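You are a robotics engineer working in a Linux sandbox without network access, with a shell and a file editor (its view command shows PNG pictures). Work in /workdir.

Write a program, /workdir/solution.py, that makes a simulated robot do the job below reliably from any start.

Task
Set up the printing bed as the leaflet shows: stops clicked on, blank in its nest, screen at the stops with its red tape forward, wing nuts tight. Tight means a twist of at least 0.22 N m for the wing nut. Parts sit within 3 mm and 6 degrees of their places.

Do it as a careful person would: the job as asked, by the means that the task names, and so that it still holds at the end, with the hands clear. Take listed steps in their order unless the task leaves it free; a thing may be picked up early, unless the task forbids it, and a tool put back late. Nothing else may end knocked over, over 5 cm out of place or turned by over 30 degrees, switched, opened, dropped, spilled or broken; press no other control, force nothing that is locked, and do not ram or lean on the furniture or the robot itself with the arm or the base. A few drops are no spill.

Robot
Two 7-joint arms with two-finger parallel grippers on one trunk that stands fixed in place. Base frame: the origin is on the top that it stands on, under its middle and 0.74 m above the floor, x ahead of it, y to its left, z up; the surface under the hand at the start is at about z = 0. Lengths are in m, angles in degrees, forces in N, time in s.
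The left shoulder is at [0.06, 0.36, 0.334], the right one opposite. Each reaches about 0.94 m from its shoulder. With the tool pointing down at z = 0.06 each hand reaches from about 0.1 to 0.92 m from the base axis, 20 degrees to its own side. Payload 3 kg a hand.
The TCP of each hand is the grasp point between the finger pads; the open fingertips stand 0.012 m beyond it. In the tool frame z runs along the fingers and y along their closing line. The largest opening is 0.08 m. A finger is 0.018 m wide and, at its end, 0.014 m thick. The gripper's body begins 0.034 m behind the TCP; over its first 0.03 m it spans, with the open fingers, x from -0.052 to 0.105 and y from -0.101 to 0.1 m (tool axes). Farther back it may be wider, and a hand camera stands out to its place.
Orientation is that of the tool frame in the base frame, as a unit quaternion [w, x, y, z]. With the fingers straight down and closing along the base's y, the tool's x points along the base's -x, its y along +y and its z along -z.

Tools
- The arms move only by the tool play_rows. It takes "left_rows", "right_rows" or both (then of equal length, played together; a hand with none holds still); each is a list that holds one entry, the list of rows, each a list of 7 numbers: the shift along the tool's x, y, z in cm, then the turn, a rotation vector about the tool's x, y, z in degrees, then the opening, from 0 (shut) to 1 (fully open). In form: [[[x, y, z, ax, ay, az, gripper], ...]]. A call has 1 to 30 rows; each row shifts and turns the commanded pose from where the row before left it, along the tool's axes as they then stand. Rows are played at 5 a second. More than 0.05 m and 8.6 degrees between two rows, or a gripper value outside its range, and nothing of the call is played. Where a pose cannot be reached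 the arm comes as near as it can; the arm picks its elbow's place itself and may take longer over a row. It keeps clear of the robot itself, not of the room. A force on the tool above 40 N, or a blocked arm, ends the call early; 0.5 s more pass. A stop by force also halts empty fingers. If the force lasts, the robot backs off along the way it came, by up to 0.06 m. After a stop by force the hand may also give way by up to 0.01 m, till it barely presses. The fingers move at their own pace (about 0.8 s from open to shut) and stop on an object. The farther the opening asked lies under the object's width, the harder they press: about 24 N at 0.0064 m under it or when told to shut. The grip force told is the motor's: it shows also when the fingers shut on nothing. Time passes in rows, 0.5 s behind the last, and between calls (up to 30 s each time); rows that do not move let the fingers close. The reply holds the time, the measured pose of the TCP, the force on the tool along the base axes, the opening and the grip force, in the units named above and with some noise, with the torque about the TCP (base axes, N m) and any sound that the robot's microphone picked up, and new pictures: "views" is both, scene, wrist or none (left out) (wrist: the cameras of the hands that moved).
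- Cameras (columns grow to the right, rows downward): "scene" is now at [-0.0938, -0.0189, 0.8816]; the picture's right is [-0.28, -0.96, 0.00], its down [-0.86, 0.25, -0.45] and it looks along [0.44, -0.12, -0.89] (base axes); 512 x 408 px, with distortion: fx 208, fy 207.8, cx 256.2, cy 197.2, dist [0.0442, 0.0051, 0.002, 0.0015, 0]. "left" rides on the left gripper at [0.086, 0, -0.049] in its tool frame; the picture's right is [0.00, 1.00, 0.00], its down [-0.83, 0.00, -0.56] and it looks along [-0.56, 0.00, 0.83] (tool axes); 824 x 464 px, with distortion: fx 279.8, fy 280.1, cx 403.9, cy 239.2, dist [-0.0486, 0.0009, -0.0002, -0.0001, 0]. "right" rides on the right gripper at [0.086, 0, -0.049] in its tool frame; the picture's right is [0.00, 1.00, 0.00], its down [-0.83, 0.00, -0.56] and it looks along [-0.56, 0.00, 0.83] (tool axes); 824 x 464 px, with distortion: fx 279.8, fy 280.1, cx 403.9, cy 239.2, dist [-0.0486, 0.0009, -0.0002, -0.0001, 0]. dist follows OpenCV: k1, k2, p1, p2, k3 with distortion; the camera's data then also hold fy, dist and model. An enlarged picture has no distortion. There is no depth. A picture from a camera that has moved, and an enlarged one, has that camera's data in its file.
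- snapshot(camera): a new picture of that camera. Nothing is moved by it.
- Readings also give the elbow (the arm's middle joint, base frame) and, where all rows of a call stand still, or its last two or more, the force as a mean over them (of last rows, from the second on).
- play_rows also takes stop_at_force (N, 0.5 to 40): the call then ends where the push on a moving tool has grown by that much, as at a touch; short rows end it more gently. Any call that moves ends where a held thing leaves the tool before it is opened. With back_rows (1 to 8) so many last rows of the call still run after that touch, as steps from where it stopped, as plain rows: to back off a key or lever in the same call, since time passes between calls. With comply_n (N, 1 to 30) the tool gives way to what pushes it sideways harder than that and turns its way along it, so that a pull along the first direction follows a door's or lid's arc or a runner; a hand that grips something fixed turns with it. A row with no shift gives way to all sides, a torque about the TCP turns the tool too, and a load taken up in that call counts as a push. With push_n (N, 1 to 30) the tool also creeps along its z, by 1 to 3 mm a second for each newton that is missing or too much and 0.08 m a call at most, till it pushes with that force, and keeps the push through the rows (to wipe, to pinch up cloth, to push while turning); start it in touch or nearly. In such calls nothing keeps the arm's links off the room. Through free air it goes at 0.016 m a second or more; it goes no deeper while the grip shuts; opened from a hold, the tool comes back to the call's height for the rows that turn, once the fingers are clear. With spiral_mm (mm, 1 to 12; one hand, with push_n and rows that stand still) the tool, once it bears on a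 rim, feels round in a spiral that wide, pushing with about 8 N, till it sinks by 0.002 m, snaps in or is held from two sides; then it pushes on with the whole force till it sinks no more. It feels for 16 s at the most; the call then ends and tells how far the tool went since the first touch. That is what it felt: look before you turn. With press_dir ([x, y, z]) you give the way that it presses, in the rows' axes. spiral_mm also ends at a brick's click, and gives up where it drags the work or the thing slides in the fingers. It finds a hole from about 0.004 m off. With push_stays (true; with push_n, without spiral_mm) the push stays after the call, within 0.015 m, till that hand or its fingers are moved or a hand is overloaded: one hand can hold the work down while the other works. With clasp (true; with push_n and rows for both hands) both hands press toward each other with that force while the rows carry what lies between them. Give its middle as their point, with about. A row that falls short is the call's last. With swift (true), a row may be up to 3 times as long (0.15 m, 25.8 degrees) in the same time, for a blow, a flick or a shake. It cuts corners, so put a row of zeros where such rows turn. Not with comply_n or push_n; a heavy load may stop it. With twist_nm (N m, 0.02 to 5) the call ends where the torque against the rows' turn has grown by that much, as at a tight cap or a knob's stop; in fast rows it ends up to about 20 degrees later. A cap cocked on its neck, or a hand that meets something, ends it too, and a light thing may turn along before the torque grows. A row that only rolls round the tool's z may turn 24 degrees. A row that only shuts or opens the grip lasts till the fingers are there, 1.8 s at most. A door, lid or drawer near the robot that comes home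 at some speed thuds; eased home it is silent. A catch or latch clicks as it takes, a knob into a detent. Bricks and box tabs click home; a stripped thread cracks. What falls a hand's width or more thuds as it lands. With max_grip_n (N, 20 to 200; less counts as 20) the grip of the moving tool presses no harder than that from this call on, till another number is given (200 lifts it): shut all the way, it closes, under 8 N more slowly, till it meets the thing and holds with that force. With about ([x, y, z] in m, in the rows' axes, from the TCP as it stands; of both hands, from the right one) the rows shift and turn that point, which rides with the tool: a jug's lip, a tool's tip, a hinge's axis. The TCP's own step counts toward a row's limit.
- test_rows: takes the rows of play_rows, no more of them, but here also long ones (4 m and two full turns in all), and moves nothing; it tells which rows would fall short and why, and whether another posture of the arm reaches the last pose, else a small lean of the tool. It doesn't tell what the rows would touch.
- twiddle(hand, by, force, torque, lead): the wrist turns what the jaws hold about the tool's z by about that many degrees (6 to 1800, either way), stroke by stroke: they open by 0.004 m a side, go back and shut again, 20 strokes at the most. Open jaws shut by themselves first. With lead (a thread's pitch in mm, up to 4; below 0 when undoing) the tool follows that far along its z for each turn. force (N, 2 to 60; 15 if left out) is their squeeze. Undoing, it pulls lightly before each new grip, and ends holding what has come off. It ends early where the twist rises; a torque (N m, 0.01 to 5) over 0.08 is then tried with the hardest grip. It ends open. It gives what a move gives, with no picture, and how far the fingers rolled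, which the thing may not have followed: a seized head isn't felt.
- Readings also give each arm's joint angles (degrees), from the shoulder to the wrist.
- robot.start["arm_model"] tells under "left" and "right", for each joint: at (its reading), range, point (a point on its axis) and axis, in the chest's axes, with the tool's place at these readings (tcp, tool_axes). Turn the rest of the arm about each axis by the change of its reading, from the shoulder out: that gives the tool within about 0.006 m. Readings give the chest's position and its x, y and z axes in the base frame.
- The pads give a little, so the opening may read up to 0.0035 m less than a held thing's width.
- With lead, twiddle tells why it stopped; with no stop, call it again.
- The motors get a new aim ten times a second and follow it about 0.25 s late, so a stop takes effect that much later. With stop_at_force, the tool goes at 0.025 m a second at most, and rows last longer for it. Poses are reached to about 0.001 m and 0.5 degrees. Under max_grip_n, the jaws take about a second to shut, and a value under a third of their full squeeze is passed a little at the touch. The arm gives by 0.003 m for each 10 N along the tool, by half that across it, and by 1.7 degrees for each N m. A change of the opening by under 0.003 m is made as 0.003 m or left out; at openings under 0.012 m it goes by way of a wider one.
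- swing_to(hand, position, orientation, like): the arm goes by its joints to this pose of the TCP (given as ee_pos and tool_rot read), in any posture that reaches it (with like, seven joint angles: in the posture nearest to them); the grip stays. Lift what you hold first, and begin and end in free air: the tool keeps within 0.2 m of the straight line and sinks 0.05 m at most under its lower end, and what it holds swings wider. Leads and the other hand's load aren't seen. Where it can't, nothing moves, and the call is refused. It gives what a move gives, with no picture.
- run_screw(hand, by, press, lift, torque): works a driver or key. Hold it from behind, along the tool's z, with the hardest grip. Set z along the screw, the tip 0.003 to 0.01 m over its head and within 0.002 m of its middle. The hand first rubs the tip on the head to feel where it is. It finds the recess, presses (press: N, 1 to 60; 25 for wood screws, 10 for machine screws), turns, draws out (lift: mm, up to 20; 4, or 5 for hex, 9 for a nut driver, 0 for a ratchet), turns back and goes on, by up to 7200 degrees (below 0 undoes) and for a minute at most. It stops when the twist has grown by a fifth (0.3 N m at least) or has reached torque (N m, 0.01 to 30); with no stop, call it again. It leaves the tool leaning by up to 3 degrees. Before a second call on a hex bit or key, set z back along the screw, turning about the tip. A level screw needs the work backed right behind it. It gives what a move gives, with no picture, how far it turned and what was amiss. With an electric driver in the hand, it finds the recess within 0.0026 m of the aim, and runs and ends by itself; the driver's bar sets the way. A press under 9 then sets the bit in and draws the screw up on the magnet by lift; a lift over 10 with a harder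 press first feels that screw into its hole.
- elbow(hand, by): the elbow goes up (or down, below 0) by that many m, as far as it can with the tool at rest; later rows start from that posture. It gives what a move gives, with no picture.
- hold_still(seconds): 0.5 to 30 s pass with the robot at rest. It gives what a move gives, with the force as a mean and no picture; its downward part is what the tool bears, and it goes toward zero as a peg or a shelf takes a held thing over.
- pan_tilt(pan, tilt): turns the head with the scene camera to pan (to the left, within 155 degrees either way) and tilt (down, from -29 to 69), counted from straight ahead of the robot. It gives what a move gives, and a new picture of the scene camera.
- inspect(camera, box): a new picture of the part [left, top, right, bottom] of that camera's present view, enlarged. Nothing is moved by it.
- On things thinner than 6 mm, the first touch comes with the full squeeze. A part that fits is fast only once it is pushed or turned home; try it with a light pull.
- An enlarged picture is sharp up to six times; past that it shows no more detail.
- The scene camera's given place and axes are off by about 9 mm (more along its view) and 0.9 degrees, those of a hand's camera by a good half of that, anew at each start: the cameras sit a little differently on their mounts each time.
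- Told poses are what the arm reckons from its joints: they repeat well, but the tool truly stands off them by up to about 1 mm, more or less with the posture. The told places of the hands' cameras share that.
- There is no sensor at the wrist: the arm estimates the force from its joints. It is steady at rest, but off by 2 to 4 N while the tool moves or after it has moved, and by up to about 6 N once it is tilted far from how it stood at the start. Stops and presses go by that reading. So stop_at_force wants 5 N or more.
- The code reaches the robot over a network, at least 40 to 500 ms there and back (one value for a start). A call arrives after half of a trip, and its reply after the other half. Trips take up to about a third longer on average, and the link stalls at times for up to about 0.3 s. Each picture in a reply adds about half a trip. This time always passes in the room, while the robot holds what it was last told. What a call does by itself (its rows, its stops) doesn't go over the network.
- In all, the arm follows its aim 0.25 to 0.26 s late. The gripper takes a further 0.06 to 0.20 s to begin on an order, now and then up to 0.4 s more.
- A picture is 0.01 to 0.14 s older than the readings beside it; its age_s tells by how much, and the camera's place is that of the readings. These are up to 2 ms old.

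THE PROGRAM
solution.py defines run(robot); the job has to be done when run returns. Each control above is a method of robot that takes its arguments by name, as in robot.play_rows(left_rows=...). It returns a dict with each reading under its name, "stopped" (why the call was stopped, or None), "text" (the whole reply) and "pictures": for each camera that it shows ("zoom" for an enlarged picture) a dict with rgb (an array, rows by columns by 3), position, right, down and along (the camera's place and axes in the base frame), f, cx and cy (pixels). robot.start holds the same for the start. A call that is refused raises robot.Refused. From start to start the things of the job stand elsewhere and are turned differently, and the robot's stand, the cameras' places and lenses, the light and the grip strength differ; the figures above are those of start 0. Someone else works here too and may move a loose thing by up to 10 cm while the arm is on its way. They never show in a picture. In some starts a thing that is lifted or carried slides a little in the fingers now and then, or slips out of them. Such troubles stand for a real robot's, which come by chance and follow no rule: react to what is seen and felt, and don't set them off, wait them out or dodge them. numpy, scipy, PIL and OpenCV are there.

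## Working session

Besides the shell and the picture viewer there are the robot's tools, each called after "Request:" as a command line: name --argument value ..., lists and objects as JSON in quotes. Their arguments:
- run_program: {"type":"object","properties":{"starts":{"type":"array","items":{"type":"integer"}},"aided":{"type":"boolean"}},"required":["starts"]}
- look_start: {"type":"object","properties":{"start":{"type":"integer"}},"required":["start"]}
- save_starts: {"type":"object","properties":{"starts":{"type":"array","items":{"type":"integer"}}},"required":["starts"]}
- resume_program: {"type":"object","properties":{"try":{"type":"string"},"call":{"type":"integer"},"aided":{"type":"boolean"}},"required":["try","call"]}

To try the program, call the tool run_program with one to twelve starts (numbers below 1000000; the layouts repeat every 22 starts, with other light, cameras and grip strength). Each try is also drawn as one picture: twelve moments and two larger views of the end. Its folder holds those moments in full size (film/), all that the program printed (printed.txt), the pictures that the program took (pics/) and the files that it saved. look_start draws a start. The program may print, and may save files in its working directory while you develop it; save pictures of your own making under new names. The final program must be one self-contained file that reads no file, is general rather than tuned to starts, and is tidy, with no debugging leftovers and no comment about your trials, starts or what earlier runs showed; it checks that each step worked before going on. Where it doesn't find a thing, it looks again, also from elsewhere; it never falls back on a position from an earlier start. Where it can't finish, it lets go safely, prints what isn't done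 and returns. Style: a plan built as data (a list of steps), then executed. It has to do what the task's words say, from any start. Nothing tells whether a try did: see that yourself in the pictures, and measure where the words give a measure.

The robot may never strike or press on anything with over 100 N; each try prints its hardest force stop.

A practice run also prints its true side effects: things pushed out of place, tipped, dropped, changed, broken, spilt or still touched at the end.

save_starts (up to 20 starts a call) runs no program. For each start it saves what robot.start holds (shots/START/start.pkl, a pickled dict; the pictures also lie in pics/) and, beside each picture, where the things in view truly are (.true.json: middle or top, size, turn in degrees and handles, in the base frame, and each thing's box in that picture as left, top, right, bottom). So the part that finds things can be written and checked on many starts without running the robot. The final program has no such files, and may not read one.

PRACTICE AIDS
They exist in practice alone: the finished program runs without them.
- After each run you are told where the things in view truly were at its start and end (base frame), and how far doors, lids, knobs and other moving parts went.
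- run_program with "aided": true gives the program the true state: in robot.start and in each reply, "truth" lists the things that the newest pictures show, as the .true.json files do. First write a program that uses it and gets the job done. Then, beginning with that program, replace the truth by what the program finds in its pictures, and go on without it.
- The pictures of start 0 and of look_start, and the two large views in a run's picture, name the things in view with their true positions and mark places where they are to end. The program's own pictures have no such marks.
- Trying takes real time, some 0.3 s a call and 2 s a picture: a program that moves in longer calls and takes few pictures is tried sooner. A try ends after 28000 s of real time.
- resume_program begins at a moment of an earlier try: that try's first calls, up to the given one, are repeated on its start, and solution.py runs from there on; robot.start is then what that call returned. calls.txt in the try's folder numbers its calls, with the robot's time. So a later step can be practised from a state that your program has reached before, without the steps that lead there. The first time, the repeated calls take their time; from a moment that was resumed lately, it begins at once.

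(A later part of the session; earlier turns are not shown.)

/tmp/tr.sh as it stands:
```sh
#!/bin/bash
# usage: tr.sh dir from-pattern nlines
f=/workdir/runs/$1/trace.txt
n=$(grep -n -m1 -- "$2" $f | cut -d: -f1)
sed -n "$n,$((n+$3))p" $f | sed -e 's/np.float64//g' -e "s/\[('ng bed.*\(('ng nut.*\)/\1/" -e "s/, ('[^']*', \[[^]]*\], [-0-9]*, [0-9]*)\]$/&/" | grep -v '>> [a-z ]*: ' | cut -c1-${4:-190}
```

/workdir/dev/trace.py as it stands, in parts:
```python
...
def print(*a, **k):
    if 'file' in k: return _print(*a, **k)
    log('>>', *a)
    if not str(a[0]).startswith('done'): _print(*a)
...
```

```bash
cd /workdir/runs; grep -h "confirm q" 036_start59/trace.txt | cut -c1-260; echo; grep -h "confirm q" 036_start61/trace.txt 036_start63/trace.txt 036_start45/trace.txt| cut -c1-260; echo; grep -h "mark \[" 036_start*/trace.txt | sed 's/.*mark \(\[[^]]*\]\).*/\1/' | tr '\n' ' '; echo; /tmp/tr.sh 036_start50 "PLACE blank" 14 200
```

```text
[ 240.3 #206]   confirm q0.96 [ 0.8  -0.14  0.12] [-0.17 -0.06  0.08] rivals [0.53, 0.57, 0.64, 0.58, 0.22, 0.36, 0.25, 0.23] mark  [(' blank', [291, -146, 24], 6, 0)]
[ 280.5 #247]   confirm q0.85 [ 0.99 -0.52 -0.24] [0.08 0.53 0.25] rivals [0.7, 0.69, 0.63, 0.61, 0.43, 0.29, 0.39, 0.42] mark [0.34, -0.21] [('screen', [291, -146, 38], -174, 0)]
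[ 321.3 #282]   confirm q0.87 [-0.44  2.29 -1.23] [-0.09 -0.25 -0.03] rivals [0.16, 0.23, 0.48, 0.52] mark [0.9, 0.0] [(' strap', [496, -93, 5], -56, 0), (' strap', [359, -218, 53], -174, 0)]
[ 362.6 #327]   confirm q0.86 [-0.41  2.24 -1.24] [-0.15 -0.28 -0.19] rivals [0.17, 0.17, 0.5, 0.52] mark [0.87, 0.0] [(' strap', [496, -93, 5], -56, 0), (' strap', [359, -218, 53], -174, 0)]
[ 402.5 #371]   confirm q0.87 [-0.09  2.13 -1.24] [-0.08 -0.29 -0.19] rivals [0.12, 0.11, 0.5, 0.54] mark [0.87, 0.0] [(' strap', [496, -93, 5], -56, 0), (' strap', [359, -218, 53], -174, 0)]
[ 444.0 #415]   confirm q0.87 [-0.57  2.39 -1.2 ] [-0.12 -0.31 -0.15] rivals [0.16, 0.23, 0.49, 0.5] mark [0.86, 0.0] [(' strap', [496, -93, 5], -56, 0), (' strap', [359, -218, 53], -174, 0)]
[ 486.1 #460]   confirm q0.86 [-0.65  2.17 -1.14] [-0.18 -0.21  0.22] rivals [0.17, 0.17, 0.5, 0.52] mark [0.88, 0.0] [(' strap', [496, -93, 5], -56, 0), (' strap', [359, -218, 53], -174, 0)]
[ 527.1 #505]   confirm q0.86 [-0.43  2.45 -1.23] [-0.22 -0.22  0.29] rivals [0.16, 0.22, 0.5, 0.53] mark [0.89, 0.0] [(' strap', [496, -93, 5], -56, 0), (' strap', [359, -219, 53], -174, 0)]
[ 568.5 #549]   confirm q0.88 [-0.71  1.95 -1.19] [-0.17 -0.34  0.11] rivals [0.13, 0.17, 0.49, 0.51] mark [0.85, 0.0] [(' strap', [496, -93, 5], -56, 0), (' strap', [359, -218, 53], -174, 0)]
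[ 613.5 #597]   confirm q0.88 [-0.12  2.36 -1.15] [-0.13 -0.32 -0.1 ] rivals [0.15, 0.22, 0.5, 0.54] mark [0.83, 0.0] [(' strap', [496, -93, 5], -56, 0), (' strap', [359, -219, 53], -174, 0)]
[ 655.7 #641]   confirm q0.89 [ 0.01  2.32 -1.13] [-0.01 -0.27 -0.24] rivals [0.15, 0.19, 0.5, 0.51] mark [0.81, 0.0] [(' strap', [496, -93, 5], -56, 0), (' strap', [358, -219, 53], -174, 0)]
[ 697.0 #685]   confirm q0.88 [ 0.08  1.82 -1.16] [-0.12 -0.34 -0.02] rivals [0.12, 0.12, 0.5, 0.51] mark [0.88, 0.0] [(' strap', [496, -93, 5], -56, 0), (' strap', [358, -218, 53], -174, 0)]
[ 738.1 #727]   confirm q0.86 [ 0.1   0.85 -0.49] [-0.17 -0.18  0.4 ] rivals [0.1, 0.1, 0.49, 0.51] mark [0.88, 0.0] [(' strap', [238, -229, 53], -174, 0), (' strap', [358, -218, 53], -174, 0)]

[ 254.3 #213]   confirm q0.94 [-0.1   0.46  0.09] [ 0.01 -0.07  0.07] rivals [0.49, 0.54, 0.56, 0.51, 0.24, 0.26, 0.27, 0.21] mark  [(' blank', [346, -99, 24], -163, 0)]
[ 297.7 #256]   confirm q0.63 [-0.61  0.76 -1.  ] [ 0.63 -0.21 -0.02] rivals [0.49, 0.5, 0.61, 0.68, 0.38, 0.18, 0.23, 0.32] mark [0.03, -0.21] [('screen', [350, -98, 38], 17, 0)]
[ 355.8 #309]   confirm q0.79 [ 1.08  0.36 -0.53] [-0.   -0.13 -0.21] rivals [0.62, 0.56, 0.6, 0.55, 0.43, 0.29, 0.3, 0.37] mark [0.34, -0.21] [('screen', [347, -99, 38], 16, 0)]
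[ 398.8 #351]   confirm q0.81 [-0.15  0.7   0.95] [-0.56 -0.35  0.56] rivals [0.16, 0.11, 0.43, 0.36] mark [0.87, 0.0] [(' strap', [127, 146, 5], -34, 0), (' strap', [266, -42, 53], 17, 0)]
[ 442.6 #394]   confirm q0.89 [-0.8  -0.06  0.59] [-0.11 -0.03  0.14] rivals [0.12, 0.15, 0.54, 0.55] mark [0.78, 0.01] [(' strap', [382, -7, 53], 17, 0), (' strap', [266, -42, 53], 17, 0)]
[ 250.5 #217]   confirm q0.98 [0.17 0.02 0.75] [0.04 0.11 0.02] rivals [0.58, 0.63, 0.56, 0.51, 0.23, 0.32, 0.33, 0.22] mark  [(' blank', [341, -191, 24], 179, 0)]
[ 332.6 #285]   confirm q0.77 [-0.82  0.23 -0.31] [ 0.01  0.09 -0.26] rivals [0.54, 0.48, 0.6, 0.63, 0.42, 0.34, 0.32, 0.4] mark [0.18, -0.19] [('screen', [340, -191, 38], -1, 0)]
[ 382.9 #335]   confirm q0.86 [-0.17 -1.54 -1.69] [-1.14  0.2  -0.21] rivals [0.14, 0.1, 0.49, 0.45] mark [0.6, 0.0] [(' strap', [617, 145, 5], 74, 0), (' strap', [281, -113, 53], -1, 0)]
[ 454.8 #420]   confirm q0.84 [ 0.76 -0.18 -0.1 ] [-0.77 -0.06  0.18] rivals [0.17, 0.1, 0.51, 0.43] mark [0.49, 0.0] [(' strap', [617, 145, 5], 74, 0), (' strap', [282, -113, 53], 0, 0)]
[ 545.7 #505]   confirm q0.82 [-0.25 -0.8  -1.68] [-0.97  0.21 -0.53] rivals [0.18, 0.18, 0.43, 0.36] mark [0.74, 0.07] [(' strap', [401, -113, 53], -1, 0), (' strap', [282, -113, 53], 0, 0)]
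[ 271.6 #215]   confirm q0.84 [-0.   -0.27  0.27] [0.2  0.03 0.06] rivals [0.57, 0.63, 0.6, 0.54, 0.22, 0.44, 0.26, 0.23] mark  [(' blank', [343, -130, 24], -90, 0)]
[ 312.9 #255]   confirm q0.72 [-0.32  0.37 -0.46] [0.34 0.48 0.04] rivals [0.56, 0.54, 0.5, 0.49, 0.41, 0.34, 0.34, 0.48] mark [0.35, -0.21] [('screen', [344, -130, 38], -90, 0)]
[ 410.9 #342]   confirm q0.78 [-0.02 -1.02 -0.71] [-1.2  -0.22 -0.29] rivals [0.09, 0.14, 0.41, 0.34] mark [0.9, 0.0] [(' strap', [421, -70, 53], -90, 0), (' strap', [281, 255, 5], -22, 0)]
[ 472.0 #398]   confirm q0.84 [ 0.05  0.   -0.83] [-0.93 -0.01 -0.32] rivals [0.11, 0.13, 0.44, 0.55] mark [0.92, 0.01] [(' strap', [421, -70, 53], -90, 0), (' strap', [421, -190, 53], 90, 180)]

[0.31, -0.22] [0.71, 0.01] [0.86, 0.04] [0.35, -0.21] [0.9, 0.0] [0.92, 0.01] [0.36, -0.2] [0.87, 0.0] [0.83, 0.0] [0.35, -0.22] [0.83, 0.01] [0.94, 0.03] [0.34, -0.2] [0.89, 0.0] [0.75, 0.0] [0.36, -0.19] [0.9, 0.01] [0.75, 0.0] [0.34, -0.21] [0.9, 0.0] [0.87, 0.0] [0.87, 0.0] [0.86, 0.0] [0.88, 0.0] [0.89, 0.0] [0.85, 0.0] [0.83, 0.0] [0.81, 0.0] [0.88, 0.0] [0.88, 0.0] [0.07, -0.18] [0.8, 0.0] [0.56, 0.02] [0.03, -0.21] [0.34, -0.21] [0.87, 0.0] [0.78, 0.01] [0.31, -0.19] [0.73, 0.01] [0.87, 0.07] [0.18, -0.19] [0.6, 0.0] [0.49, 0.0] [0.74, 0.07] sed: -e expression #1, char 1: unknown command: ','
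```

```bash
cd /workdir/runs; /tmp/tr.sh 036_start61 "TAKE.*screen" 40 200; /tmp/tr.sh 036_start50 "TAKE.*blank" 22 200; grep -l "mark \[0.07, -0.18" 036*/trace.txt; ls 036_start61/*placed* 036_start50/o0[2]*
```

```text
[ 254.3 #213] TAKE right screen/0(416.7,-354.1,0.0 y14.1) q0.75 fit tool (428.5,-408.8,17.4 y-165.9 p15)
[ 263.4 #215]  swing right True (437.0,-406.7,157.4 y-165.9 p15) [   2   -3   -7  150   -7   48 -194] off plan 6.0
[ 265.0 #218]   recognise screen/0(415.7,-353.5,0.0 y14.1) q0.79 [0.26, -0.2]
[ 265.0 #218]   located screen/0(415.7,-353.5,0.0 y14.1) q0.79 [('screen', [417, -354, 10], 14, 0)]
[ 267.5 #220]   located screen/0(415.9,-353.8,0.0 y14.1) q0.73 [('screen', [417, -354, 10], 14, 0)]
[ 272.0 #223]   shut 17.7 (427.9,-408.7,17.9 y-165.9 p15) F [-0.4  1.1  2.1]
[ 273.8 #225]   held q0.67 w17.7 [-1.66  0.36  0.92] [ 0.38  0.02 -0.15] tilt 0.1
[ 273.8 #225] PLACE screen
[ 276.2 #226]  swing right True (348.0,-71.9,170.2 y-163.2 p15) [  19   -1   24  145    9   50 -160] off plan 15.0
[ 277.4 #229]   held q0.67 w17.7 [-0.19  0.08  0.15] [ 0.   -0.04 -0.06] tilt 0.0
[ 277.4 #230]   bed q0.91 b0.32 (345.7,-99.4,-0.2 y16.6) [ 0.15  0.37 -0.21] [ 0.12  0.05 -0.02]
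[ 280.6 #234]   held q0.67 w17.7 [-0.62 -0.    0.45] [ 0.13 -0.1   0.07] tilt -0.1
[ 280.6 #234]   bed q0.86 b0.10 (346.6,-99.3,0.4 y16.5) [ 0.84 -0.14  0.4 ] [ 0.14 -0.   -0.13]
[ 282.2 #237]   held q0.67 w17.7 [-0.01  0.01  0.01] [ 0.    0.   -0.01] tilt -0.1
[ 282.2 #237]   bed q0.71 b0.11 (346.5,-99.1,0.5 y16.5) [0.04 0.24 0.49] [ 0.09  0.01 -0.04]
[ 294.4 #251]   lower True [ 0.1   0.08 -0.61] [-0.19  0.1   0.11] F [-1.  -2.8 -0.2] [  15   15   16  151   -2   29 -163]
[ 297.7 #256]   bed q0.79 b0.31 (346.0,-99.6,0.3 y16.6) [-0.66 -0.36  0.32] [0.25 0.1  0.1 ]
[ 297.7 #256] TROUBLE the screen does not sit right ('ng nut', [254, -325, 8], 142, 90)]
[ 297.7 #256]   confirm q0.63 [-0.61  0.76 -1.  ] [ 0.63 -0.21 -0.02] rivals [0.49, 0.5, 0.61, 0.68, 0.38, 0.18, 0.23, 0.32] mark [0.03, -0.21] [('screen', [350, -98, 38], 17, 0)]
[ 297.7 #256]  ways screen/0(365.9,-93.1,27.8 y16.7) q0.00 32 {'rfit': (1.8), 'rshunt': (7.6), 'lfit': (0.5), 'lshunt': (6.5)}
[ 297.7 #256] TAKE left screen/0(365.9,-93.1,27.8 y16.7) q0.00 fit tool (382.0,-146.8,43.3 y16.7 p0)
[ 305.7 #258]  swing right True (380.0,-360.0,600.0 y-0.0 p-20) [ -4 -23   3 100   1 123  -1] off plan 1.0
[ 308.4 #259]  swing left True (382.0,-146.8,183.3 y16.7 p0) [ 57  19   0 116   0  45  74] off plan 1.0
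[ 309.9 #262]   recognise screen/0(349.5,-98.8,27.8 y16.4) q0.77 [0.32, -0.22]
[ 309.9 #262] TROUBLE the screen lies otherwise than it seemed ('ng nut', [254, -325, 8], 142, 90)]
[ 309.9 #262]  ways screen/0(349.5,-98.8,27.8 y16.4) q0.77 32 {'rfit': (2.4), 'rshunt': (7.6), 'lfit': (0.4), 'lshunt': (6.4)}
[ 309.9 #262] TAKE left screen/0(349.5,-98.8,27.8 y16.4) q0.77 fit tool (365.3,-152.5,43.3 y16.4 p0)
[ 312.7 #263]  swing left True (365.3,-152.5,183.3 y16.4 p0) [ 56  19   3 117  -2  44  77] off plan 1.0
[ 313.8 #266]   recognise screen/0(349.7,-98.4,27.8 y16.4) q0.80 [0.32, -0.22]
[ 313.8 #266]   located screen/0(349.7,-98.4,27.8 y16.4) q0.80 [('screen', [350, -98, 38], 17, 0)]
[ 316.2 #268]   located screen/0(349.4,-98.6,27.8 y16.4) q0.76 [('screen', [350, -98, 38], 17, 0)]
[ 320.7 #271]   shut 17.7 (365.2,-152.4,43.1 y16.7 p0) F [0.  1.3 1.8]
[ 332.7 #286]   held q0.73 w17.7 [-1.3   0.12  0.69] [-0.26 -0.15 -0.1 ] tilt -0.1
[ 332.7 #286] PLACE screen
[ 334.3 #287]  swing left True (340.6,-73.8,167.9 y16.8 p-0) [ 54   9   4 134  -1  37  74] off plan 1.0
[ 335.5 #290]   held q0.72 w17.7 [-0.03  0.01  0.06] [-0.   -0.01 -0.01] tilt -0.1
[ 335.5 #291]   bed q0.87 b0.36 (345.6,-100.4,-0.1 y16.3) [-0.6  -0.67 -0.15] [ 0.03  0.03 -0.23]
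[ 338.8 #295]   held q0.72 w17.7 [0.01 0.01 0.  ] [-0.02  0.02  0.  ] tilt -0.1
[ 338.8 #295]   bed q0.97 b0.09 (346.1,-100.3,0.1 y16.3) [ 0.49 -0.    0.08] [ 0.04  0.03 -0.09]
[ 220.1 #183] TAKE right blank/0(264.3,112.3,12.0 y91.5) q0.93 fit tool (264.3,112.3,25.0 y91.5 p0)
[ 225.7 #185]  swing right True (264.3,112.3,165.0 y91.5 p0) [ 56  10  11 134  -3  36 -23] off plan 2.0
[ 228.1 #188]   recognise blank/0(264.0,112.6,12.1 y91.5) q0.84 
[ 228.1 #188]   located blank/0(264.0,112.5,12.0 y91.5) q0.85 [(' blank', [264, 113, 15], -88, 0)]
[ 229.9 #190]   located blank/0(264.2,112.3,12.0 y91.5) q0.89 [(' blank', [264, 113, 15], -88, 0)]
[ 233.9 #193]   shut 53.8 (264.1,112.6,24.1 y91.8 p0) F [ 1.7 -0.8 -0.4]
[ 235.7 #194]   stopped play_rows stopped in row 5 (right hand): the held thing left the tool; the commanded pose is now the measured one
[ 235.7 #194] TROUBLE the right hand has lost its hold ('ng nut', [180, -406, 8], -65, 90)]
[ 239.1 #198]   recognise blank/0(309.9,106.4,-0.0 y91.1) q0.69 
[ 239.1 #198] RETRIEVED False blank/0(309.9,106.4,-0.0 y91.1) q0.69 [(' blank', [310, 106, 3], -89, 0)]
[ 239.1 #198]  ways blank/0(309.9,106.4,-0.0 y91.1) q0.69 86 {}
[ 239.1 #198]  ways blank/0(309.9,106.4,-0.0 y91.1) q0.69 56 {}
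[ 239.1 #198] TROUBLE no hand can take the blank where it lies ('ng nut', [180, -406, 8], -65, 90)]
[ 243.7 #199]  swing right True (350.0,-148.5,380.0 y20.0 p-22) [ 34 -21  -1 131   5  91  12] off plan 1.0
[ 244.7 #202]   recognise blank/0(310.7,106.7,0.0 y91.1) q0.95 
[ 244.7 #202]  ways blank/0(310.7,106.7,0.0 y91.1) q0.95 86 {}
[ 244.7 #202]  ways blank/0(310.7,106.7,0.0 y91.1) q0.95 56 {}
[ 244.7 #202] TROUBLE no hand can take the blank where it lies ('ng nut', [180, -406, 8], -65, 90)]
[ 247.7 #203]  swing right True (350.0,-148.5,380.0 y20.0 p-22) [ 34 -21  -1 131   5  91  12] off plan 1.0
[ 248.8 #206]   recognise blank/0(310.7,106.7,0.0 y91.1) q0.95 
036_start60/trace.txt
036_start50/o020_pick.jpg
036_start50/o021_trouble.jpg
036_start50/o022_rec69.jpg
036_start50/o023_trouble.jpg
036_start50/o024_rec95.jpg
036_start50/o025_trouble.jpg
036_start50/o026_rec95.jpg
036_start50/o027_trouble.jpg
036_start50/o028_rec95.jpg
036_start50/o029_trouble.jpg
036_start61/o022_placed.jpg
036_start61/o028_placed.jpg
036_start61/o034_placed.jpg
036_start61/o038_placed.jpg
036_start61/o042_placed.jpg
```

```bash
cd /workdir/runs; python3 -c "
import cv2,numpy as np,glob
fs=sorted(glob.glob('036_start61/o02[5-8]*'))+['036_start50/o022_rec69.jpg','036_start50/o024_rec95.jpg']; print(fs)
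ims=[cv2.imread(f) for f in fs]
W=np.vstack([np.hstack(ims[i:i+2]) for i in (0,2,4)]); cv2.imwrite('/tmp/m.png',W)"; grep -h "confirm.*screen" 03[456]*/trace.txt | sed -e 's/rivals.*mark/ mark/' | cut -c15-150
```

```text
['036_start61/o025_held.jpg', '036_start61/o026_held.jpg', '036_start61/o027_trouble.jpg', '036_start61/o028_placed.jpg', '036_start50/o022_rec69.jpg', '036_start50/o024_rec95.jpg']
  confirm q0.78 [ 0.25  0.66 -0.51] [0.1  0.41 0.02] [('screen', [292, -147, 38], -174, 0)]
  confirm q0.81 [-0.62 -0.07 -0.37] [ 0.15 -0.15  0.22] [('screen', [336, -94, 38], 10, 0)]
  confirm q0.81 [-0.36  0.58 -0.64] [ 0.04 -0.16 -0.21] [('screen', [413, -149, 38], -1, 0)]
  confirm q0.81 [-0.4  -0.35 -0.39] [ 0.17 -0.18  0.18] [('screen', [416, -177, 38], -75, 0)]
  confirm q0.81 [-0.13 -0.68 -0.36] [-0.06 -0.12  0.08] [('screen', [306, -105, 38], -169, 0)]
  confirm q0.76 [ 0.77  0.5  -0.39] [-0.05  0.1  -0.19] [('screen', [329, 4, 38], -170, 0)]
  confirm q0.79 [-0.51 -0.37 -0.31] [0.21 0.4  0.3 ] [('screen', [292, -80, 38], -90, 0)]
  confirm q0.77 [-0.42  0.   -0.06] [-0.27 -0.06 -0.62] [('screen', [325, -9, 38], -173, 0)]
  confirm q0.75 [-0.52 -0.38  0.09] [-0.2   0.21  0.16] [('screen', [385, -92, 38], -93, 0)]
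  confirm q0.80 [-0.26  0.12 -0.3 ] [-0.01  0.04  0.25] [('screen', [341, -191, 38], 0, 0)]
  confirm q0.74 [-0.88 -0.05 -0.4 ] [-0.07 -0.01 -0.16] [('screen', [388, -51, 38], -9, 0)]
  confirm q0.81 [ 0.89  0.29 -0.27] [0.04 0.48 0.18] [('screen', [402, -137, 38], 174, 0)]
  confirm q0.79 [ 0.4   0.52 -0.06] [-0.26 -0.13  0.17] [('screen', [336, -93, 38], 10, 0)]
  confirm q0.81 [ 0.44  0.59 -0.34] [-0.04  0.03  0.15] [('screen', [343, -130, 38], -90, 0)]
  confirm q0.83 [-0.11  0.4  -0.14] [ 0.13 -0.32 -0.13] [('screen', [373, -113, 38], 86, 0)]
  confirm q0.78 [ 1.09  0.74 -0.26] [-0.19 -0.06 -0.07] [('screen', [348, 515, 38], 167, 0)]
  confirm q0.82 [-0.12  0.52 -0.18] [0.12 0.47 0.14] [('screen', [402, -138, 38], 174, 0)]
  confirm q0.75 [ 0.03 -0.17 -0.41] [-0.   -0.08 -0.3 ] [('screen', [380, -24, 38], -171, 0)]
  confirm q0.76 [-0.29 -0.08 -0.33] [-0.1  -0.03  0.27] [('screen', [307, -83, 38], 10, 0)]
  confirm q0.77 [ 0.43  0.31 -0.19] [-0.34  0.09  0.28] [('screen', [358, -127, 38], -1, 0)]
  confirm q0.68 [ 0.96  0.59 -0.19] [ 0.06  0.05 -0.33] [('screen', [314, -11, 38], 7, 0)]
  confirm q0.74 [-0.27  0.24 -0.41] [-0.07  0.09 -0.03] [('screen', [393, -125, 38], 167, 0)]
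  confirm q0.70 [-0.95  0.07 -0.44] [-0.01  0.01 -0.05]  mark [0.31, -0.22] [('screen', [343, -129, 38], -90, 0)]
  confirm q0.72 [-0.32  0.37 -0.46] [0.34 0.48 0.04]  mark [0.35, -0.21] [('screen', [344, -130, 38], -90, 0)]
  confirm q0.77 [ 0.4   0.61 -0.46] [-0.01  0.15  0.08]  mark [0.36, -0.2] [('screen', [417, -177, 38], -75, 0)]
  confirm q0.76 [-0.58  0.82 -0.38] [-0.09  0.11 -0.11]  mark [0.35, -0.22] [('screen', [307, -106, 38], -169, 0)]
  confirm q0.79 [ 0.26 -0.31 -0.59] [0.1  0.18 0.01]  mark [0.34, -0.2] [('screen', [330, 5, 38], -169, 0)]
  confirm q0.82 [-0.1   0.12 -0.64] [0.16 0.3  0.25]  mark [0.36, -0.19] [('screen', [293, -80, 38], -90, 0)]
  confirm q0.85 [ 0.99 -0.52 -0.24] [0.08 0.53 0.25]  mark [0.34, -0.21] [('screen', [291, -146, 38], -174, 0)]
  confirm q0.75 [ 0.5  -0.01  0.28] [-0.35 -0.08 -0.35]  mark [0.07, -0.18] [('screen', [323, -10, 38], -172, 0)]
  confirm q0.63 [-0.61  0.76 -1.  ] [ 0.63 -0.21 -0.02]  mark [0.03, -0.21] [('screen', [350, -98, 38], 17, 0)]
  confirm q0.79 [ 1.08  0.36 -0.53] [-0.   -0.13 -0.21]  mark [0.34, -0.21] [('screen', [347, -99, 38], 16, 0)]
  confirm q0.76 [-0.1   0.73 -0.38] [-0.21  0.1   0.08]  mark [0.31, -0.19] [('screen', [386, -92, 38], -93, 0)]
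  confirm q0.77 [-0.82  0.23 -0.31] [ 0.01  0.09 -0.26]  mark [0.18, -0.19] [('screen', [340, -191, 38], -1, 0)]Traceback (most recent call last):
  File "<string>", line 5, in <module>
    W=np.vstack([np.hstack(ims[i:i+2]) for i in (0,2,4)]); cv2.imwrite('/tmp/m.png',W)
                 ~~~~~~~~~^^^^^^^^^^^^
    return _nx.concatenate(arrs, 1, dtype=dtype, casting=casting)
           ~~~~~~~~~~~~~~~^^^^^^^^^^^^^^^^^^^^^^^^^^^^^^^^^^^^^^^
ValueError: all the input array dimensions except for the concatenation axis must match exactly, but along dimension 0, the array at index 0 has size 464 and the array at index 1 has size 460
```

View /tmp/m.png

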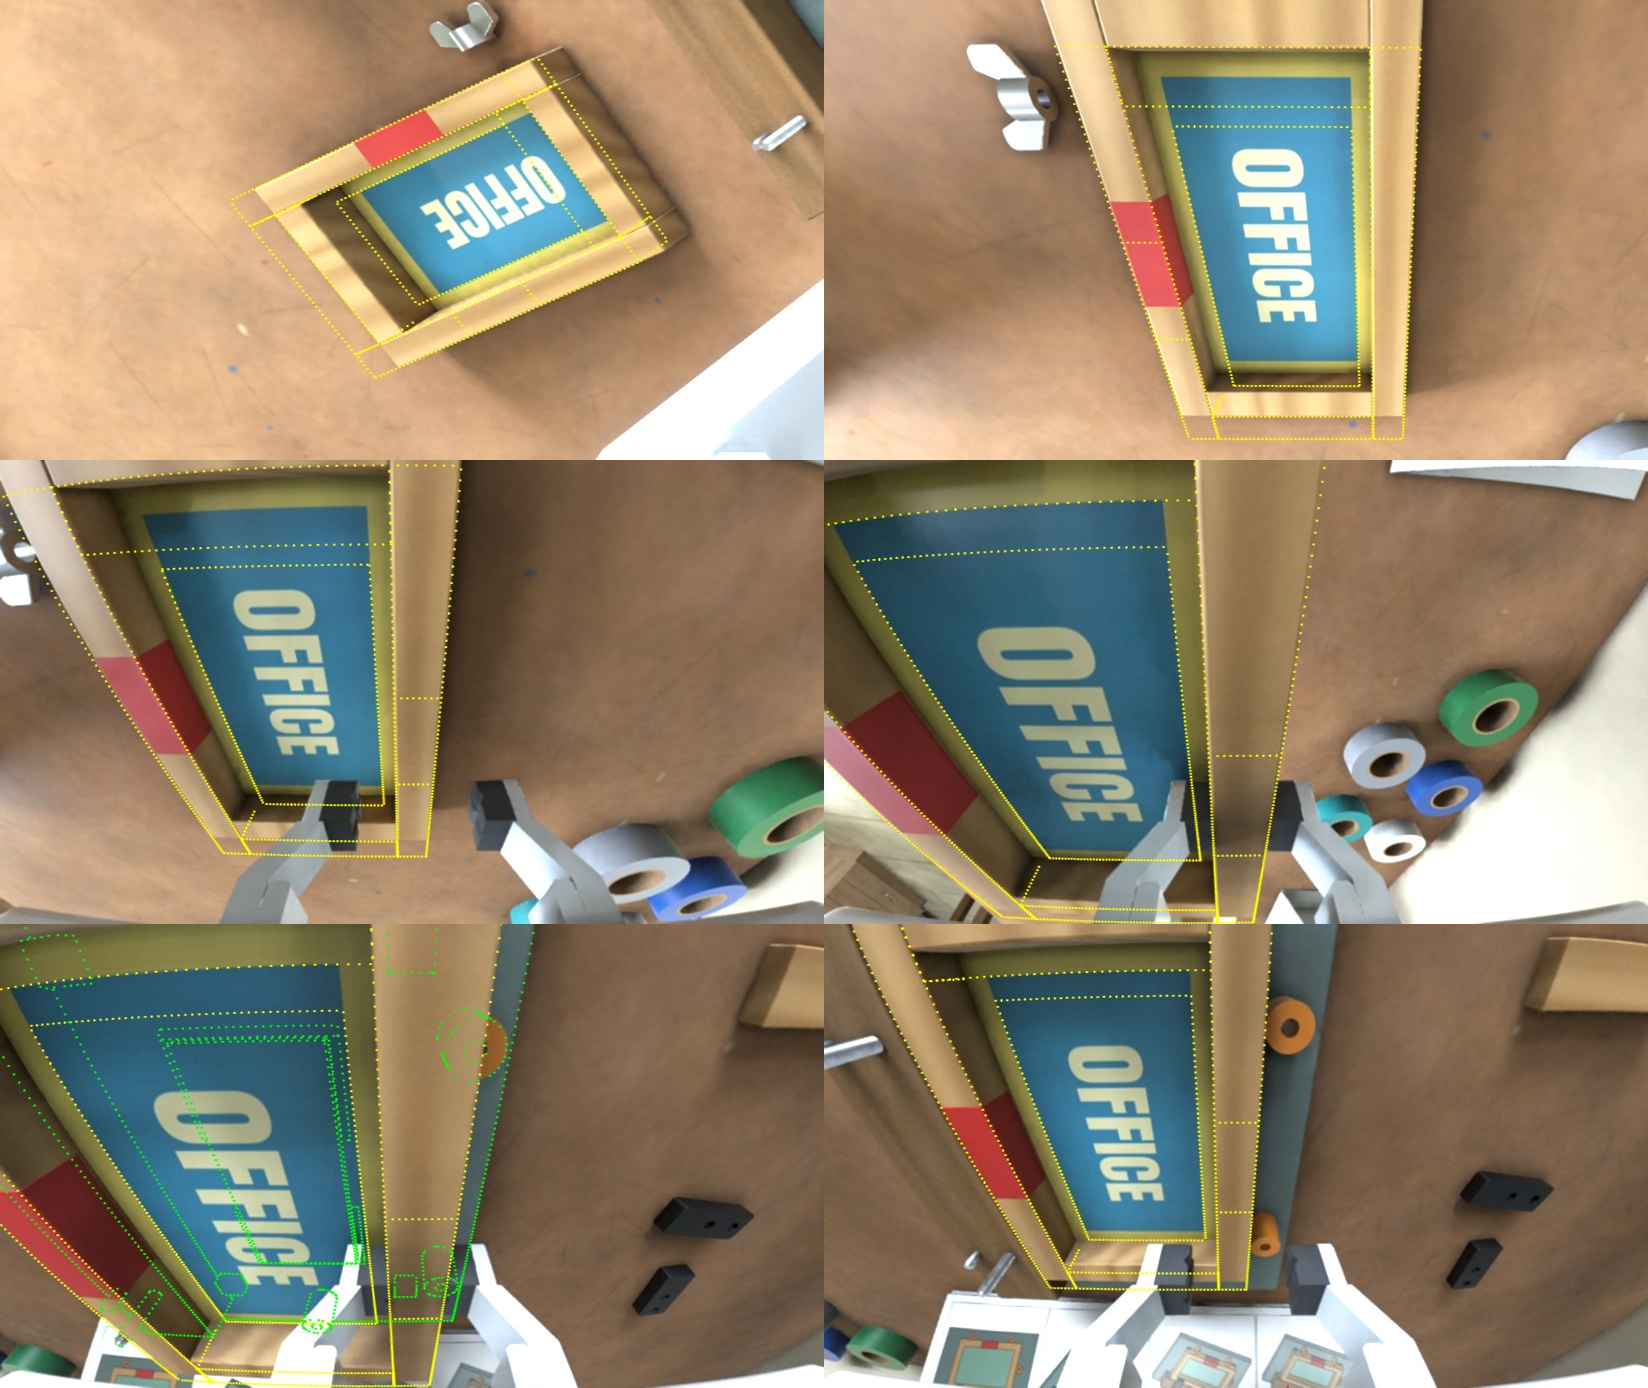

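```bash
cat > /tmp/mo.py <<'EOF'
import cv2,numpy as np,sys,glob
cols=int(sys.argv[1]); sc=float(sys.argv[2]); fs=[f for a in sys.argv[3:] for f in sorted(glob.glob('/workdir/runs/'+a))]; print([f.split('/')[-1] for f in fs])
ims=[cv2.resize(cv2.imread(f),(int(824*sc),int(464*sc)),interpolation=cv2.INTER_AREA) for f in fs]
while len(ims)%cols: ims.append(ims[0]*0)
cv2.imwrite('/tmp/m.png',np.vstack([np.hstack(ims[i:i+cols]) for i in range(0,len(ims),cols)]))
EOF
python3 /tmp/mo.py 2 1 '036_start61/o02[468]*' 036_start50/o024_rec95.jpg
```

```text
['o024_pick.jpg', 'o026_held.jpg', 'o028_placed.jpg', 'o024_rec95.jpg']
```

View /tmp/m.png

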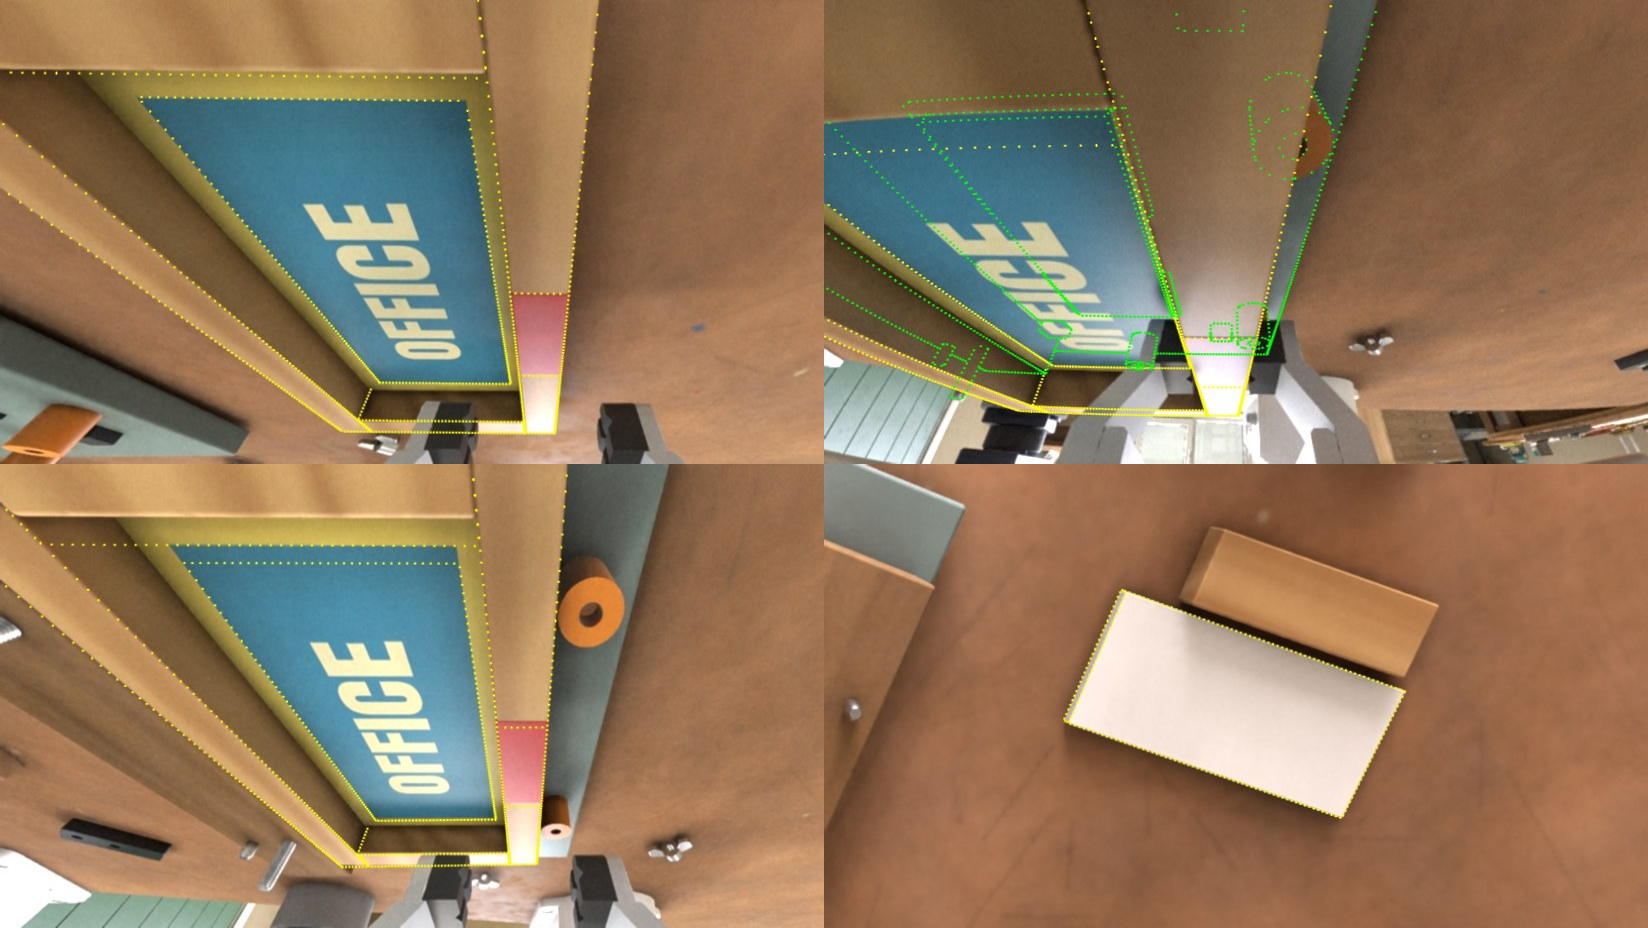

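```bash
cd /workdir/runs; n=$(grep -n "done: first wing nut" 036_start57/trace.txt | cut -d: -f1); sed -n "$n,\$p" 036_start57/trace.txt | grep -v "swing\|route\|>> second\|  turn\|  nut q\|  bed q\|ways" | sed -e 's/np.float64//g' -e "s/\[('ng bed.*\(('ng nut.*('ng nut.*\)/\1/" | cut -c1-200 | head -120
```

```text
[ 668.4 #575] >> done: first wing nut
[ 668.4 #575] TAKE left wing nut/1(209.6,-219.8,0.0 y-58.7) q0.64 shunt tool (208.6,-218.1,13.5 y-148.7 p0)
[ 675.9 #580]   recognise wing nut/1(210.7,-220.1,0.0 y-61.1) q0.47 
[ 675.9 #580]   located wing nut/1(210.6,-220.1,0.0 y-61.1) q0.47 [('ng nut', [210, -219, 8], 30, 90), ('ng nut', [403, -62, 68], -141, 0)]
[ 680.0 #582]   located wing nut/1(211.9,-219.2,0.0 y-59.7) q0.47 [('ng nut', [210, -219, 8], 30, 90), ('ng nut', [403, -62, 68], -141, 0)]
[ 691.8 #587]   shut 17.1 (210.6,-217.2,12.3 y-149.7 p-0) F [-0.2  1.4 -0.8]
[ 693.4 #589]   held q0.59 w17.1 [ 0.69 -0.75 -0.22] [ 0.67 -1.58 -1.52] tilt -1.7
[ 693.4 #589] PUT DOWN
[ 703.0 #595]   held q0.56 w17.1 [ 0.96  0.03 -0.45] [ 0.17 -0.53 -0.58] tilt -2.2
[ 712.9 #604]  put wing nut/1(411.4,-216.4,0.0 y-28.0) q0.00 [('ng nut', [419, -227, 166], 64, 89), ('ng nut', [403, -62, 68], -141, 0)]
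[ 712.9 #604] TAKE right wing nut/1(411.4,-216.4,0.0 y-28.0) q0.00 right tool (413.9,-217.7,16.5 y-28.0 p-38)
[ 717.6 #605]    heard: thud
[ 722.9 #610]   recognise wing nut/5(411.4,-216.4,0.0 y32.0) q0.00 
[ 722.9 #610]   recognise wing nut/5(415.4,-212.4,0.0 y32.0) q0.00 
[ 722.9 #612]   recognise wing nut/4(573.3,-82.4,0.0 y-179.2) q0.16 
[ 722.9 #613]   recognise wing nut/4(570.2,-56.8,0.0 y-178.3) q0.17 
[ 722.9 #614]   recognise wing nut/4(568.4,-113.9,0.0 y-173.1) q0.14 
[ 722.9 #614] TROUBLE the wing nut is not where it was ('ng nut', [496, -29, 7], 32, 90), ('ng nut', [403, -62, 68], -141, 0)]
[ 741.7 #618]   recognise wing nut/5(499.8,-25.9,0.0 y82.6) q0.23 
[ 741.7 #619]   recognise wing nut/4(36.3,-13.5,0.0 y-1.8) q0.21 
[ 741.7 #620]   recognise wing nut/4(629.3,-496.4,0.0 y-32.6) q0.17 
[ 752.2 #625]   recognise wing nut/2(504.8,-30.9,0.0 y-145.8) q0.31 
[ 760.2 #630]   recognise wing nut/5(2.1,107.1,0.0 y120.6) q0.18 
[ 760.2 #631]   recognise wing nut/4(657.9,-461.3,0.0 y166.4) q0.28 
[ 760.2 #632]   recognise wing nut/2(588.6,-447.4,0.0 y-80.3) q0.11 
[ 760.2 #633]   recognise wing nut/4(641.6,-485.3,0.0 y-5.2) q0.19 
[ 768.2 #637]   recognise wing nut/2(404.4,-87.4,60.1 y-4.4) q0.43 lean53 
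[ 768.2 #637] TAKE left wing nut/2(404.4,-87.4,60.1 y-4.4) q0.43 lean53 shunt tool (405.9,-79.0,72.9 y175.6 p-15)
[ 785.0 #642]   recognise wing nut/5(405.8,-85.4,47.5 y153.2) q0.19 
[ 785.0 #642]   recognise wing nut/3(403.1,-82.9,47.5 y100.6) q0.43 
[ 785.0 #642] TROUBLE the wing nut lies otherwise than it seemed ('ng nut', [496, -29, 7], 32, 90), ('ng nut', [403, -62, 68], -141, 0)]
[ 785.0 #642] TAKE right wing nut/3(403.1,-82.9,47.5 y100.6) q0.43 right tool (402.6,-80.2,64.0 y100.6 p-38)
[ 806.8 #647]   recognise wing nut/1(404.0,-82.3,47.6 y10.9) q0.58 lean2 
[ 806.8 #647] TROUBLE the wing nut lies otherwise than it seemed ('ng nut', [496, -29, 7], 32, 90), ('ng nut', [403, -62, 68], -141, 0)]
[ 806.8 #647] TAKE left wing nut/1(404.0,-82.3,47.6 y10.9) q0.58 lean2 shunt tool (402.4,-82.5,61.1 y-79.2 p1)
[ 820.9 #652]   recognise wing nut/4(403.1,-83.4,47.6 y101.5) q0.31 lean8 
[ 820.9 #652]   recognise wing nut/3(406.8,-85.5,47.5 y11.6) q0.23 
[ 820.9 #654]   recognise wing nut/1(498.1,-30.0,1.1 y-58.4) q0.36 lean10 
[ 820.9 #655]   recognise wing nut/4(565.5,-13.2,0.0 y-179.6) q0.19 
[ 820.9 #656]   recognise wing nut/4(562.3,11.2,0.0 y-173.6) q0.24 
[ 820.9 #657]   recognise wing nut/4(560.8,-35.4,0.0 y-172.1) q0.22 
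[ 820.9 #657] TROUBLE the wing nut is not where it was ('ng nut', [496, -29, 7], 32, 90), ('ng nut', [403, -62, 68], -141, 0)]
[ 853.2 #662]   recognise wing nut/5(502.6,-26.1,0.0 y85.1) q0.25 
[ 853.2 #663]   recognise wing nut/4(36.0,-18.5,0.0 y-4.2) q0.15 
[ 853.2 #664]   recognise wing nut/1(631.6,-497.4,-0.0 y3.3) q0.19 
[ 864.0 #669]   recognise wing nut/2(504.3,-31.2,0.0 y-146.8) q0.25 
[ 872.9 #674]   recognise wing nut/5(2.2,106.9,0.0 y122.7) q0.14 
[ 872.9 #675]   recognise wing nut/4(658.7,-458.9,0.0 y170.9) q0.26 
[ 872.9 #676]   recognise wing nut/5(597.0,-455.7,0.0 y126.9) q0.12 
[ 872.9 #677]   recognise wing nut/4(643.1,-483.0,0.0 y109.7) q0.20 
[ 884.6 #681]   recognise wing nut/1(289.1,-101.7,57.7 y-171.9) q0.32 
[ 884.6 #682]   recognise wing nut/3(410.8,-82.5,48.0 y101.8) q0.49 lean14 
[ 884.6 #682] TAKE right wing nut/3(410.8,-82.5,48.0 y101.8) q0.49 lean14 right tool (408.6,-77.3,64.3 y101.8 p-38)
[ 908.4 #686]   recognise wing nut/1(411.5,-82.1,47.5 y99.9) q0.50 
[ 908.4 #686] TROUBLE the wing nut lies otherwise than it seemed ('ng nut', [496, -29, 7], 32, 90), ('ng nut', [403, -62, 68], -141, 0)]
[ 908.4 #686] TAKE right wing nut/1(411.5,-82.1,47.5 y99.9) q0.50 right tool (411.0,-79.4,64.0 y99.9 p-38)
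[ 922.4 #690]   recognise wing nut/1(411.6,-82.1,47.5 y99.9) q0.47 
[ 922.4 #690]   located wing nut/1(411.6,-82.1,47.5 y99.9) q0.48 [('ng nut', [496, -29, 7], 32, 90), ('ng nut', [403, -62, 68], -141, 0)]
[ 928.4 #692]   recognise wing nut/2(411.3,-80.9,49.7 y98.8) q0.38 lean13 
[ 928.4 #692]   recognise wing nut/2(407.3,-79.2,53.1 y-167.8) q0.32 lean21 
[ 953.9 #695]   recognise wing nut/1(574.6,-91.0,0.0 y-58.5) q0.10 
[ 953.9 #696]   recognise wing nut/3(571.7,-69.5,-0.0 y-15.3) q0.15 
[ 953.9 #697]   recognise wing nut/4(569.6,-117.2,0.0 y-173.1) q0.10 
[ 953.9 #698]   recognise wing nut/5(570.7,-47.4,0.0 y5.8) q0.17 
[ 953.9 #698] TROUBLE the wing nut is not where it was ('ng nut', [496, -29, 7], 32, 90), ('ng nut', [403, -62, 68], -141, 0)]
[ 972.2 #703]   recognise wing nut/2(505.1,-22.9,-0.0 y123.7) q0.24 
[ 972.2 #704]   recognise wing nut/2(609.7,-487.8,0.0 y-144.0) q0.20 
[ 972.2 #705]   recognise wing nut/1(0.2,-611.1,0.0 y156.8) q0.31 
[ 982.9 #709]   recognise wing nut/2(504.6,-31.2,-0.0 y-144.7) q0.31 
[ 982.9 #710]   recognise wing nut/4(0.9,-99.0,0.0 y-0.2) q0.15 
[ 994.3 #715]   recognise wing nut/5(2.1,107.1,0.0 y119.7) q0.19 
[ 994.3 #716]   recognise wing nut/4(658.5,-460.1,0.0 y169.8) q0.27 
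[ 994.3 #717]   recognise wing nut/5(598.2,-458.2,0.0 y135.0) q0.12 
[ 994.3 #718]   recognise wing nut/4(642.7,-483.6,0.0 y108.1) q0.21 
[1005.1 #722]   recognise wing nut/1(289.3,-102.3,57.7 y-171.7) q0.29 
[1005.1 #723]   recognise wing nut/1(280.2,-70.9,47.6 y7.5) q0.55 lean7 
[1005.1 #723] TAKE left wing nut/1(280.2,-70.9,47.6 y7.5) q0.55 lean7 shunt tool (278.6,-70.3,61.2 y-82.5 p0)
[1028.3 #728]   recognise wing nut/2(284.7,-60.1,52.1 y-169.7) q0.43 lean17 
[1028.3 #728]   recognise wing nut/3(286.9,-73.4,48.6 y-171.2) q0.42 lean7 
[1028.3 #728] TROUBLE the wing nut lies otherwise than it seemed ('ng nut', [496, -29, 7], 32, 90), ('ng nut', [403, -62, 68], -141, 0)]
[1028.3 #728] TAKE left wing nut/2(284.7,-60.1,52.1 y-169.7) q0.43 lean17 shunt tool (286.2,-62.0,65.4 y-79.7 p0)
[1055.1 #732]   recognise wing nut/3(284.1,-61.3,47.5 y-171.3) q0.21 
[1055.1 #732]   recognise wing nut/3(280.4,-58.4,52.6 y7.4) q0.38 lean20 
[1055.1 #733] TROUBLE the wing nut is not where it was ('ng nut', [496, -29, 7], 32, 90), ('ng nut', [403, -62, 68], -141, 0)]
[1081.0 #738]   recognise wing nut/3(500.6,-29.1,1.7 y-91.0) q0.37 lean9 
[1081.0 #739]   recognise wing nut/4(35.9,-16.2,0.0 y-3.0) q0.17 
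[1081.0 #740]   recognise wing nut/4(630.1,-496.8,0.0 y-29.8) q0.17 
[1094.5 #745]   recognise wing nut/2(504.3,-31.1,0.0 y-144.7) q0.34 
[1104.8 #750]   recognise wing nut/5(1.6,107.0,0.0 y119.8) q0.19 
[1104.8 #751]   recognise wing nut/4(657.8,-462.2,0.0 y165.0) q0.25 
[1104.8 #752]   recognise wing nut/3(587.2,-454.4,0.0 y39.1) q0.10 
[1104.8 #753]   recognise wing nut/4(642.2,-485.1,0.0 y-4.4) q0.20 
[1115.0 #757]   recognise wing nut/2(289.2,-102.1,57.7 y-171.6) q0.34 
[1115.0 #758]   recognise wing nut/1(284.1,-69.7,47.5 y-172.5) q0.26 
[1115.0 #759]   recognise wing nut/3(409.5,-82.4,49.8 y99.2) q0.46 lean14 
[1115.0 #759] TAKE left wing nut/3(409.5,-82.4,49.8 y99.2) q0.46 lean14 right tool (409.7,-78.8,66.2 y-80.8 p27)
[1147.4 #764]   recognise wing nut/3(408.4,-80.0,50.6 y16.2) q0.33 lean14 
[1147.4 #764]   recognise wing nut/2(408.6,-77.0,53.1 y-167.4) q0.31 lean21 
[1147.4 #766]   recognise wing nut/2(570.0,-82.3,-0.0 y-159.3) q0.15 
[1147.4 #767]   recognise wing nut/4(566.1,-7.8,0.0 y-172.4) q0.19 
[1147.4 #768]   recognise wing nut/1(570.3,-58.8,0.0 y37.5) q0.16 
[1147.4 #769]   recognise wing nut/3(504.5,-27.7,-0.0 y-121.3) q0.15 
[1147.4 #770]   recognise wing nut/4(568.8,-104.8,0.0 y-177.0) q0.12 
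[1147.4 #771]   recognise wing nut/4(569.7,-32.9,0.0 y-173.2) q0.15 
[1147.4 #771] TROUBLE the wing nut is not where it was ('ng nut', [496, -29, 7], 32, 90), ('ng nut', [403, -62, 68], -141, 0)]
[1188.1 #776]   recognise wing nut/3(500.2,-29.1,1.4 y-91.1) q0.41 lean7 
[1188.1 #776] TAKE right wing nut/3(500.2,-29.1,1.4 y-91.1) q0.41 lean7 shunt tool (499.3,-27.2,14.9 y-1.1 p0)
[1199.8 #780]   recognise wing nut/1(495.3,-28.8,0.7 y-58.7) q0.52 lean6 
[1199.8 #780] TROUBLE the wing nut lies otherwise than it seemed ('ng nut', [496, -29, 7], 32, 90), ('ng nut', [403, -62, 68], -141, 0)]
[1199.8 #780] TAKE right wing nut/1(495.3,-28.8,0.7 y-58.7) q0.52 lean6 shunt tool (496.1,-30.5,13.5 y1.3 p0)
[1218.2 #784]   recognise wing nut/3(494.8,-28.2,-0.0 y-57.6) q0.67 
[1218.2 #784]   located wing nut/3(494.8,-28.2,-0.0 y-57.6) q0.67 [('ng nut', [496, -29, 7], 32, 90), ('ng nut', [403, -62, 68], -141, 0)]
[1223.2 #786]   located wing nut/3(494.3,-28.4,-0.0 y-57.0) q0.55 [('ng nut', [496, -29, 7], 32, 90), ('ng nut', [403, -62, 68], -141, 0)]
[1230.3 #791]   shut 19.8 (496.8,-30.2,13.1 y3.0 p-6) F [1.2 0.8 1.7]
[1232.0 #793]   held q0.25 w19.2 [-0. -0.  0.] [-0.  0. -0.] tilt 0.0
[1232.0 #793] PUT DOWN
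[1243.7 #799]   held q0.15 w19.2 [-0. -0.  0.] [-0.  0. -0.] tilt 0.0
[1264.5 #819]  put wing nut/3(331.6,216.0,0.0 y30.0) q0.00 [('ng nut', [334, 217, 7], 87, 90), ('ng nut', [403, -62, 68], -141, 0)]
[1264.5 #819] TAKE right wing nut/3(331.6,216.0,0.0 y30.0) q0.00 right tool (334.0,217.4,16.5 y30.0 p-38)
[1271.3 #823]   recognise wing nut/3(332.7,217.1,-0.0 y-2.9) q0.57 
```

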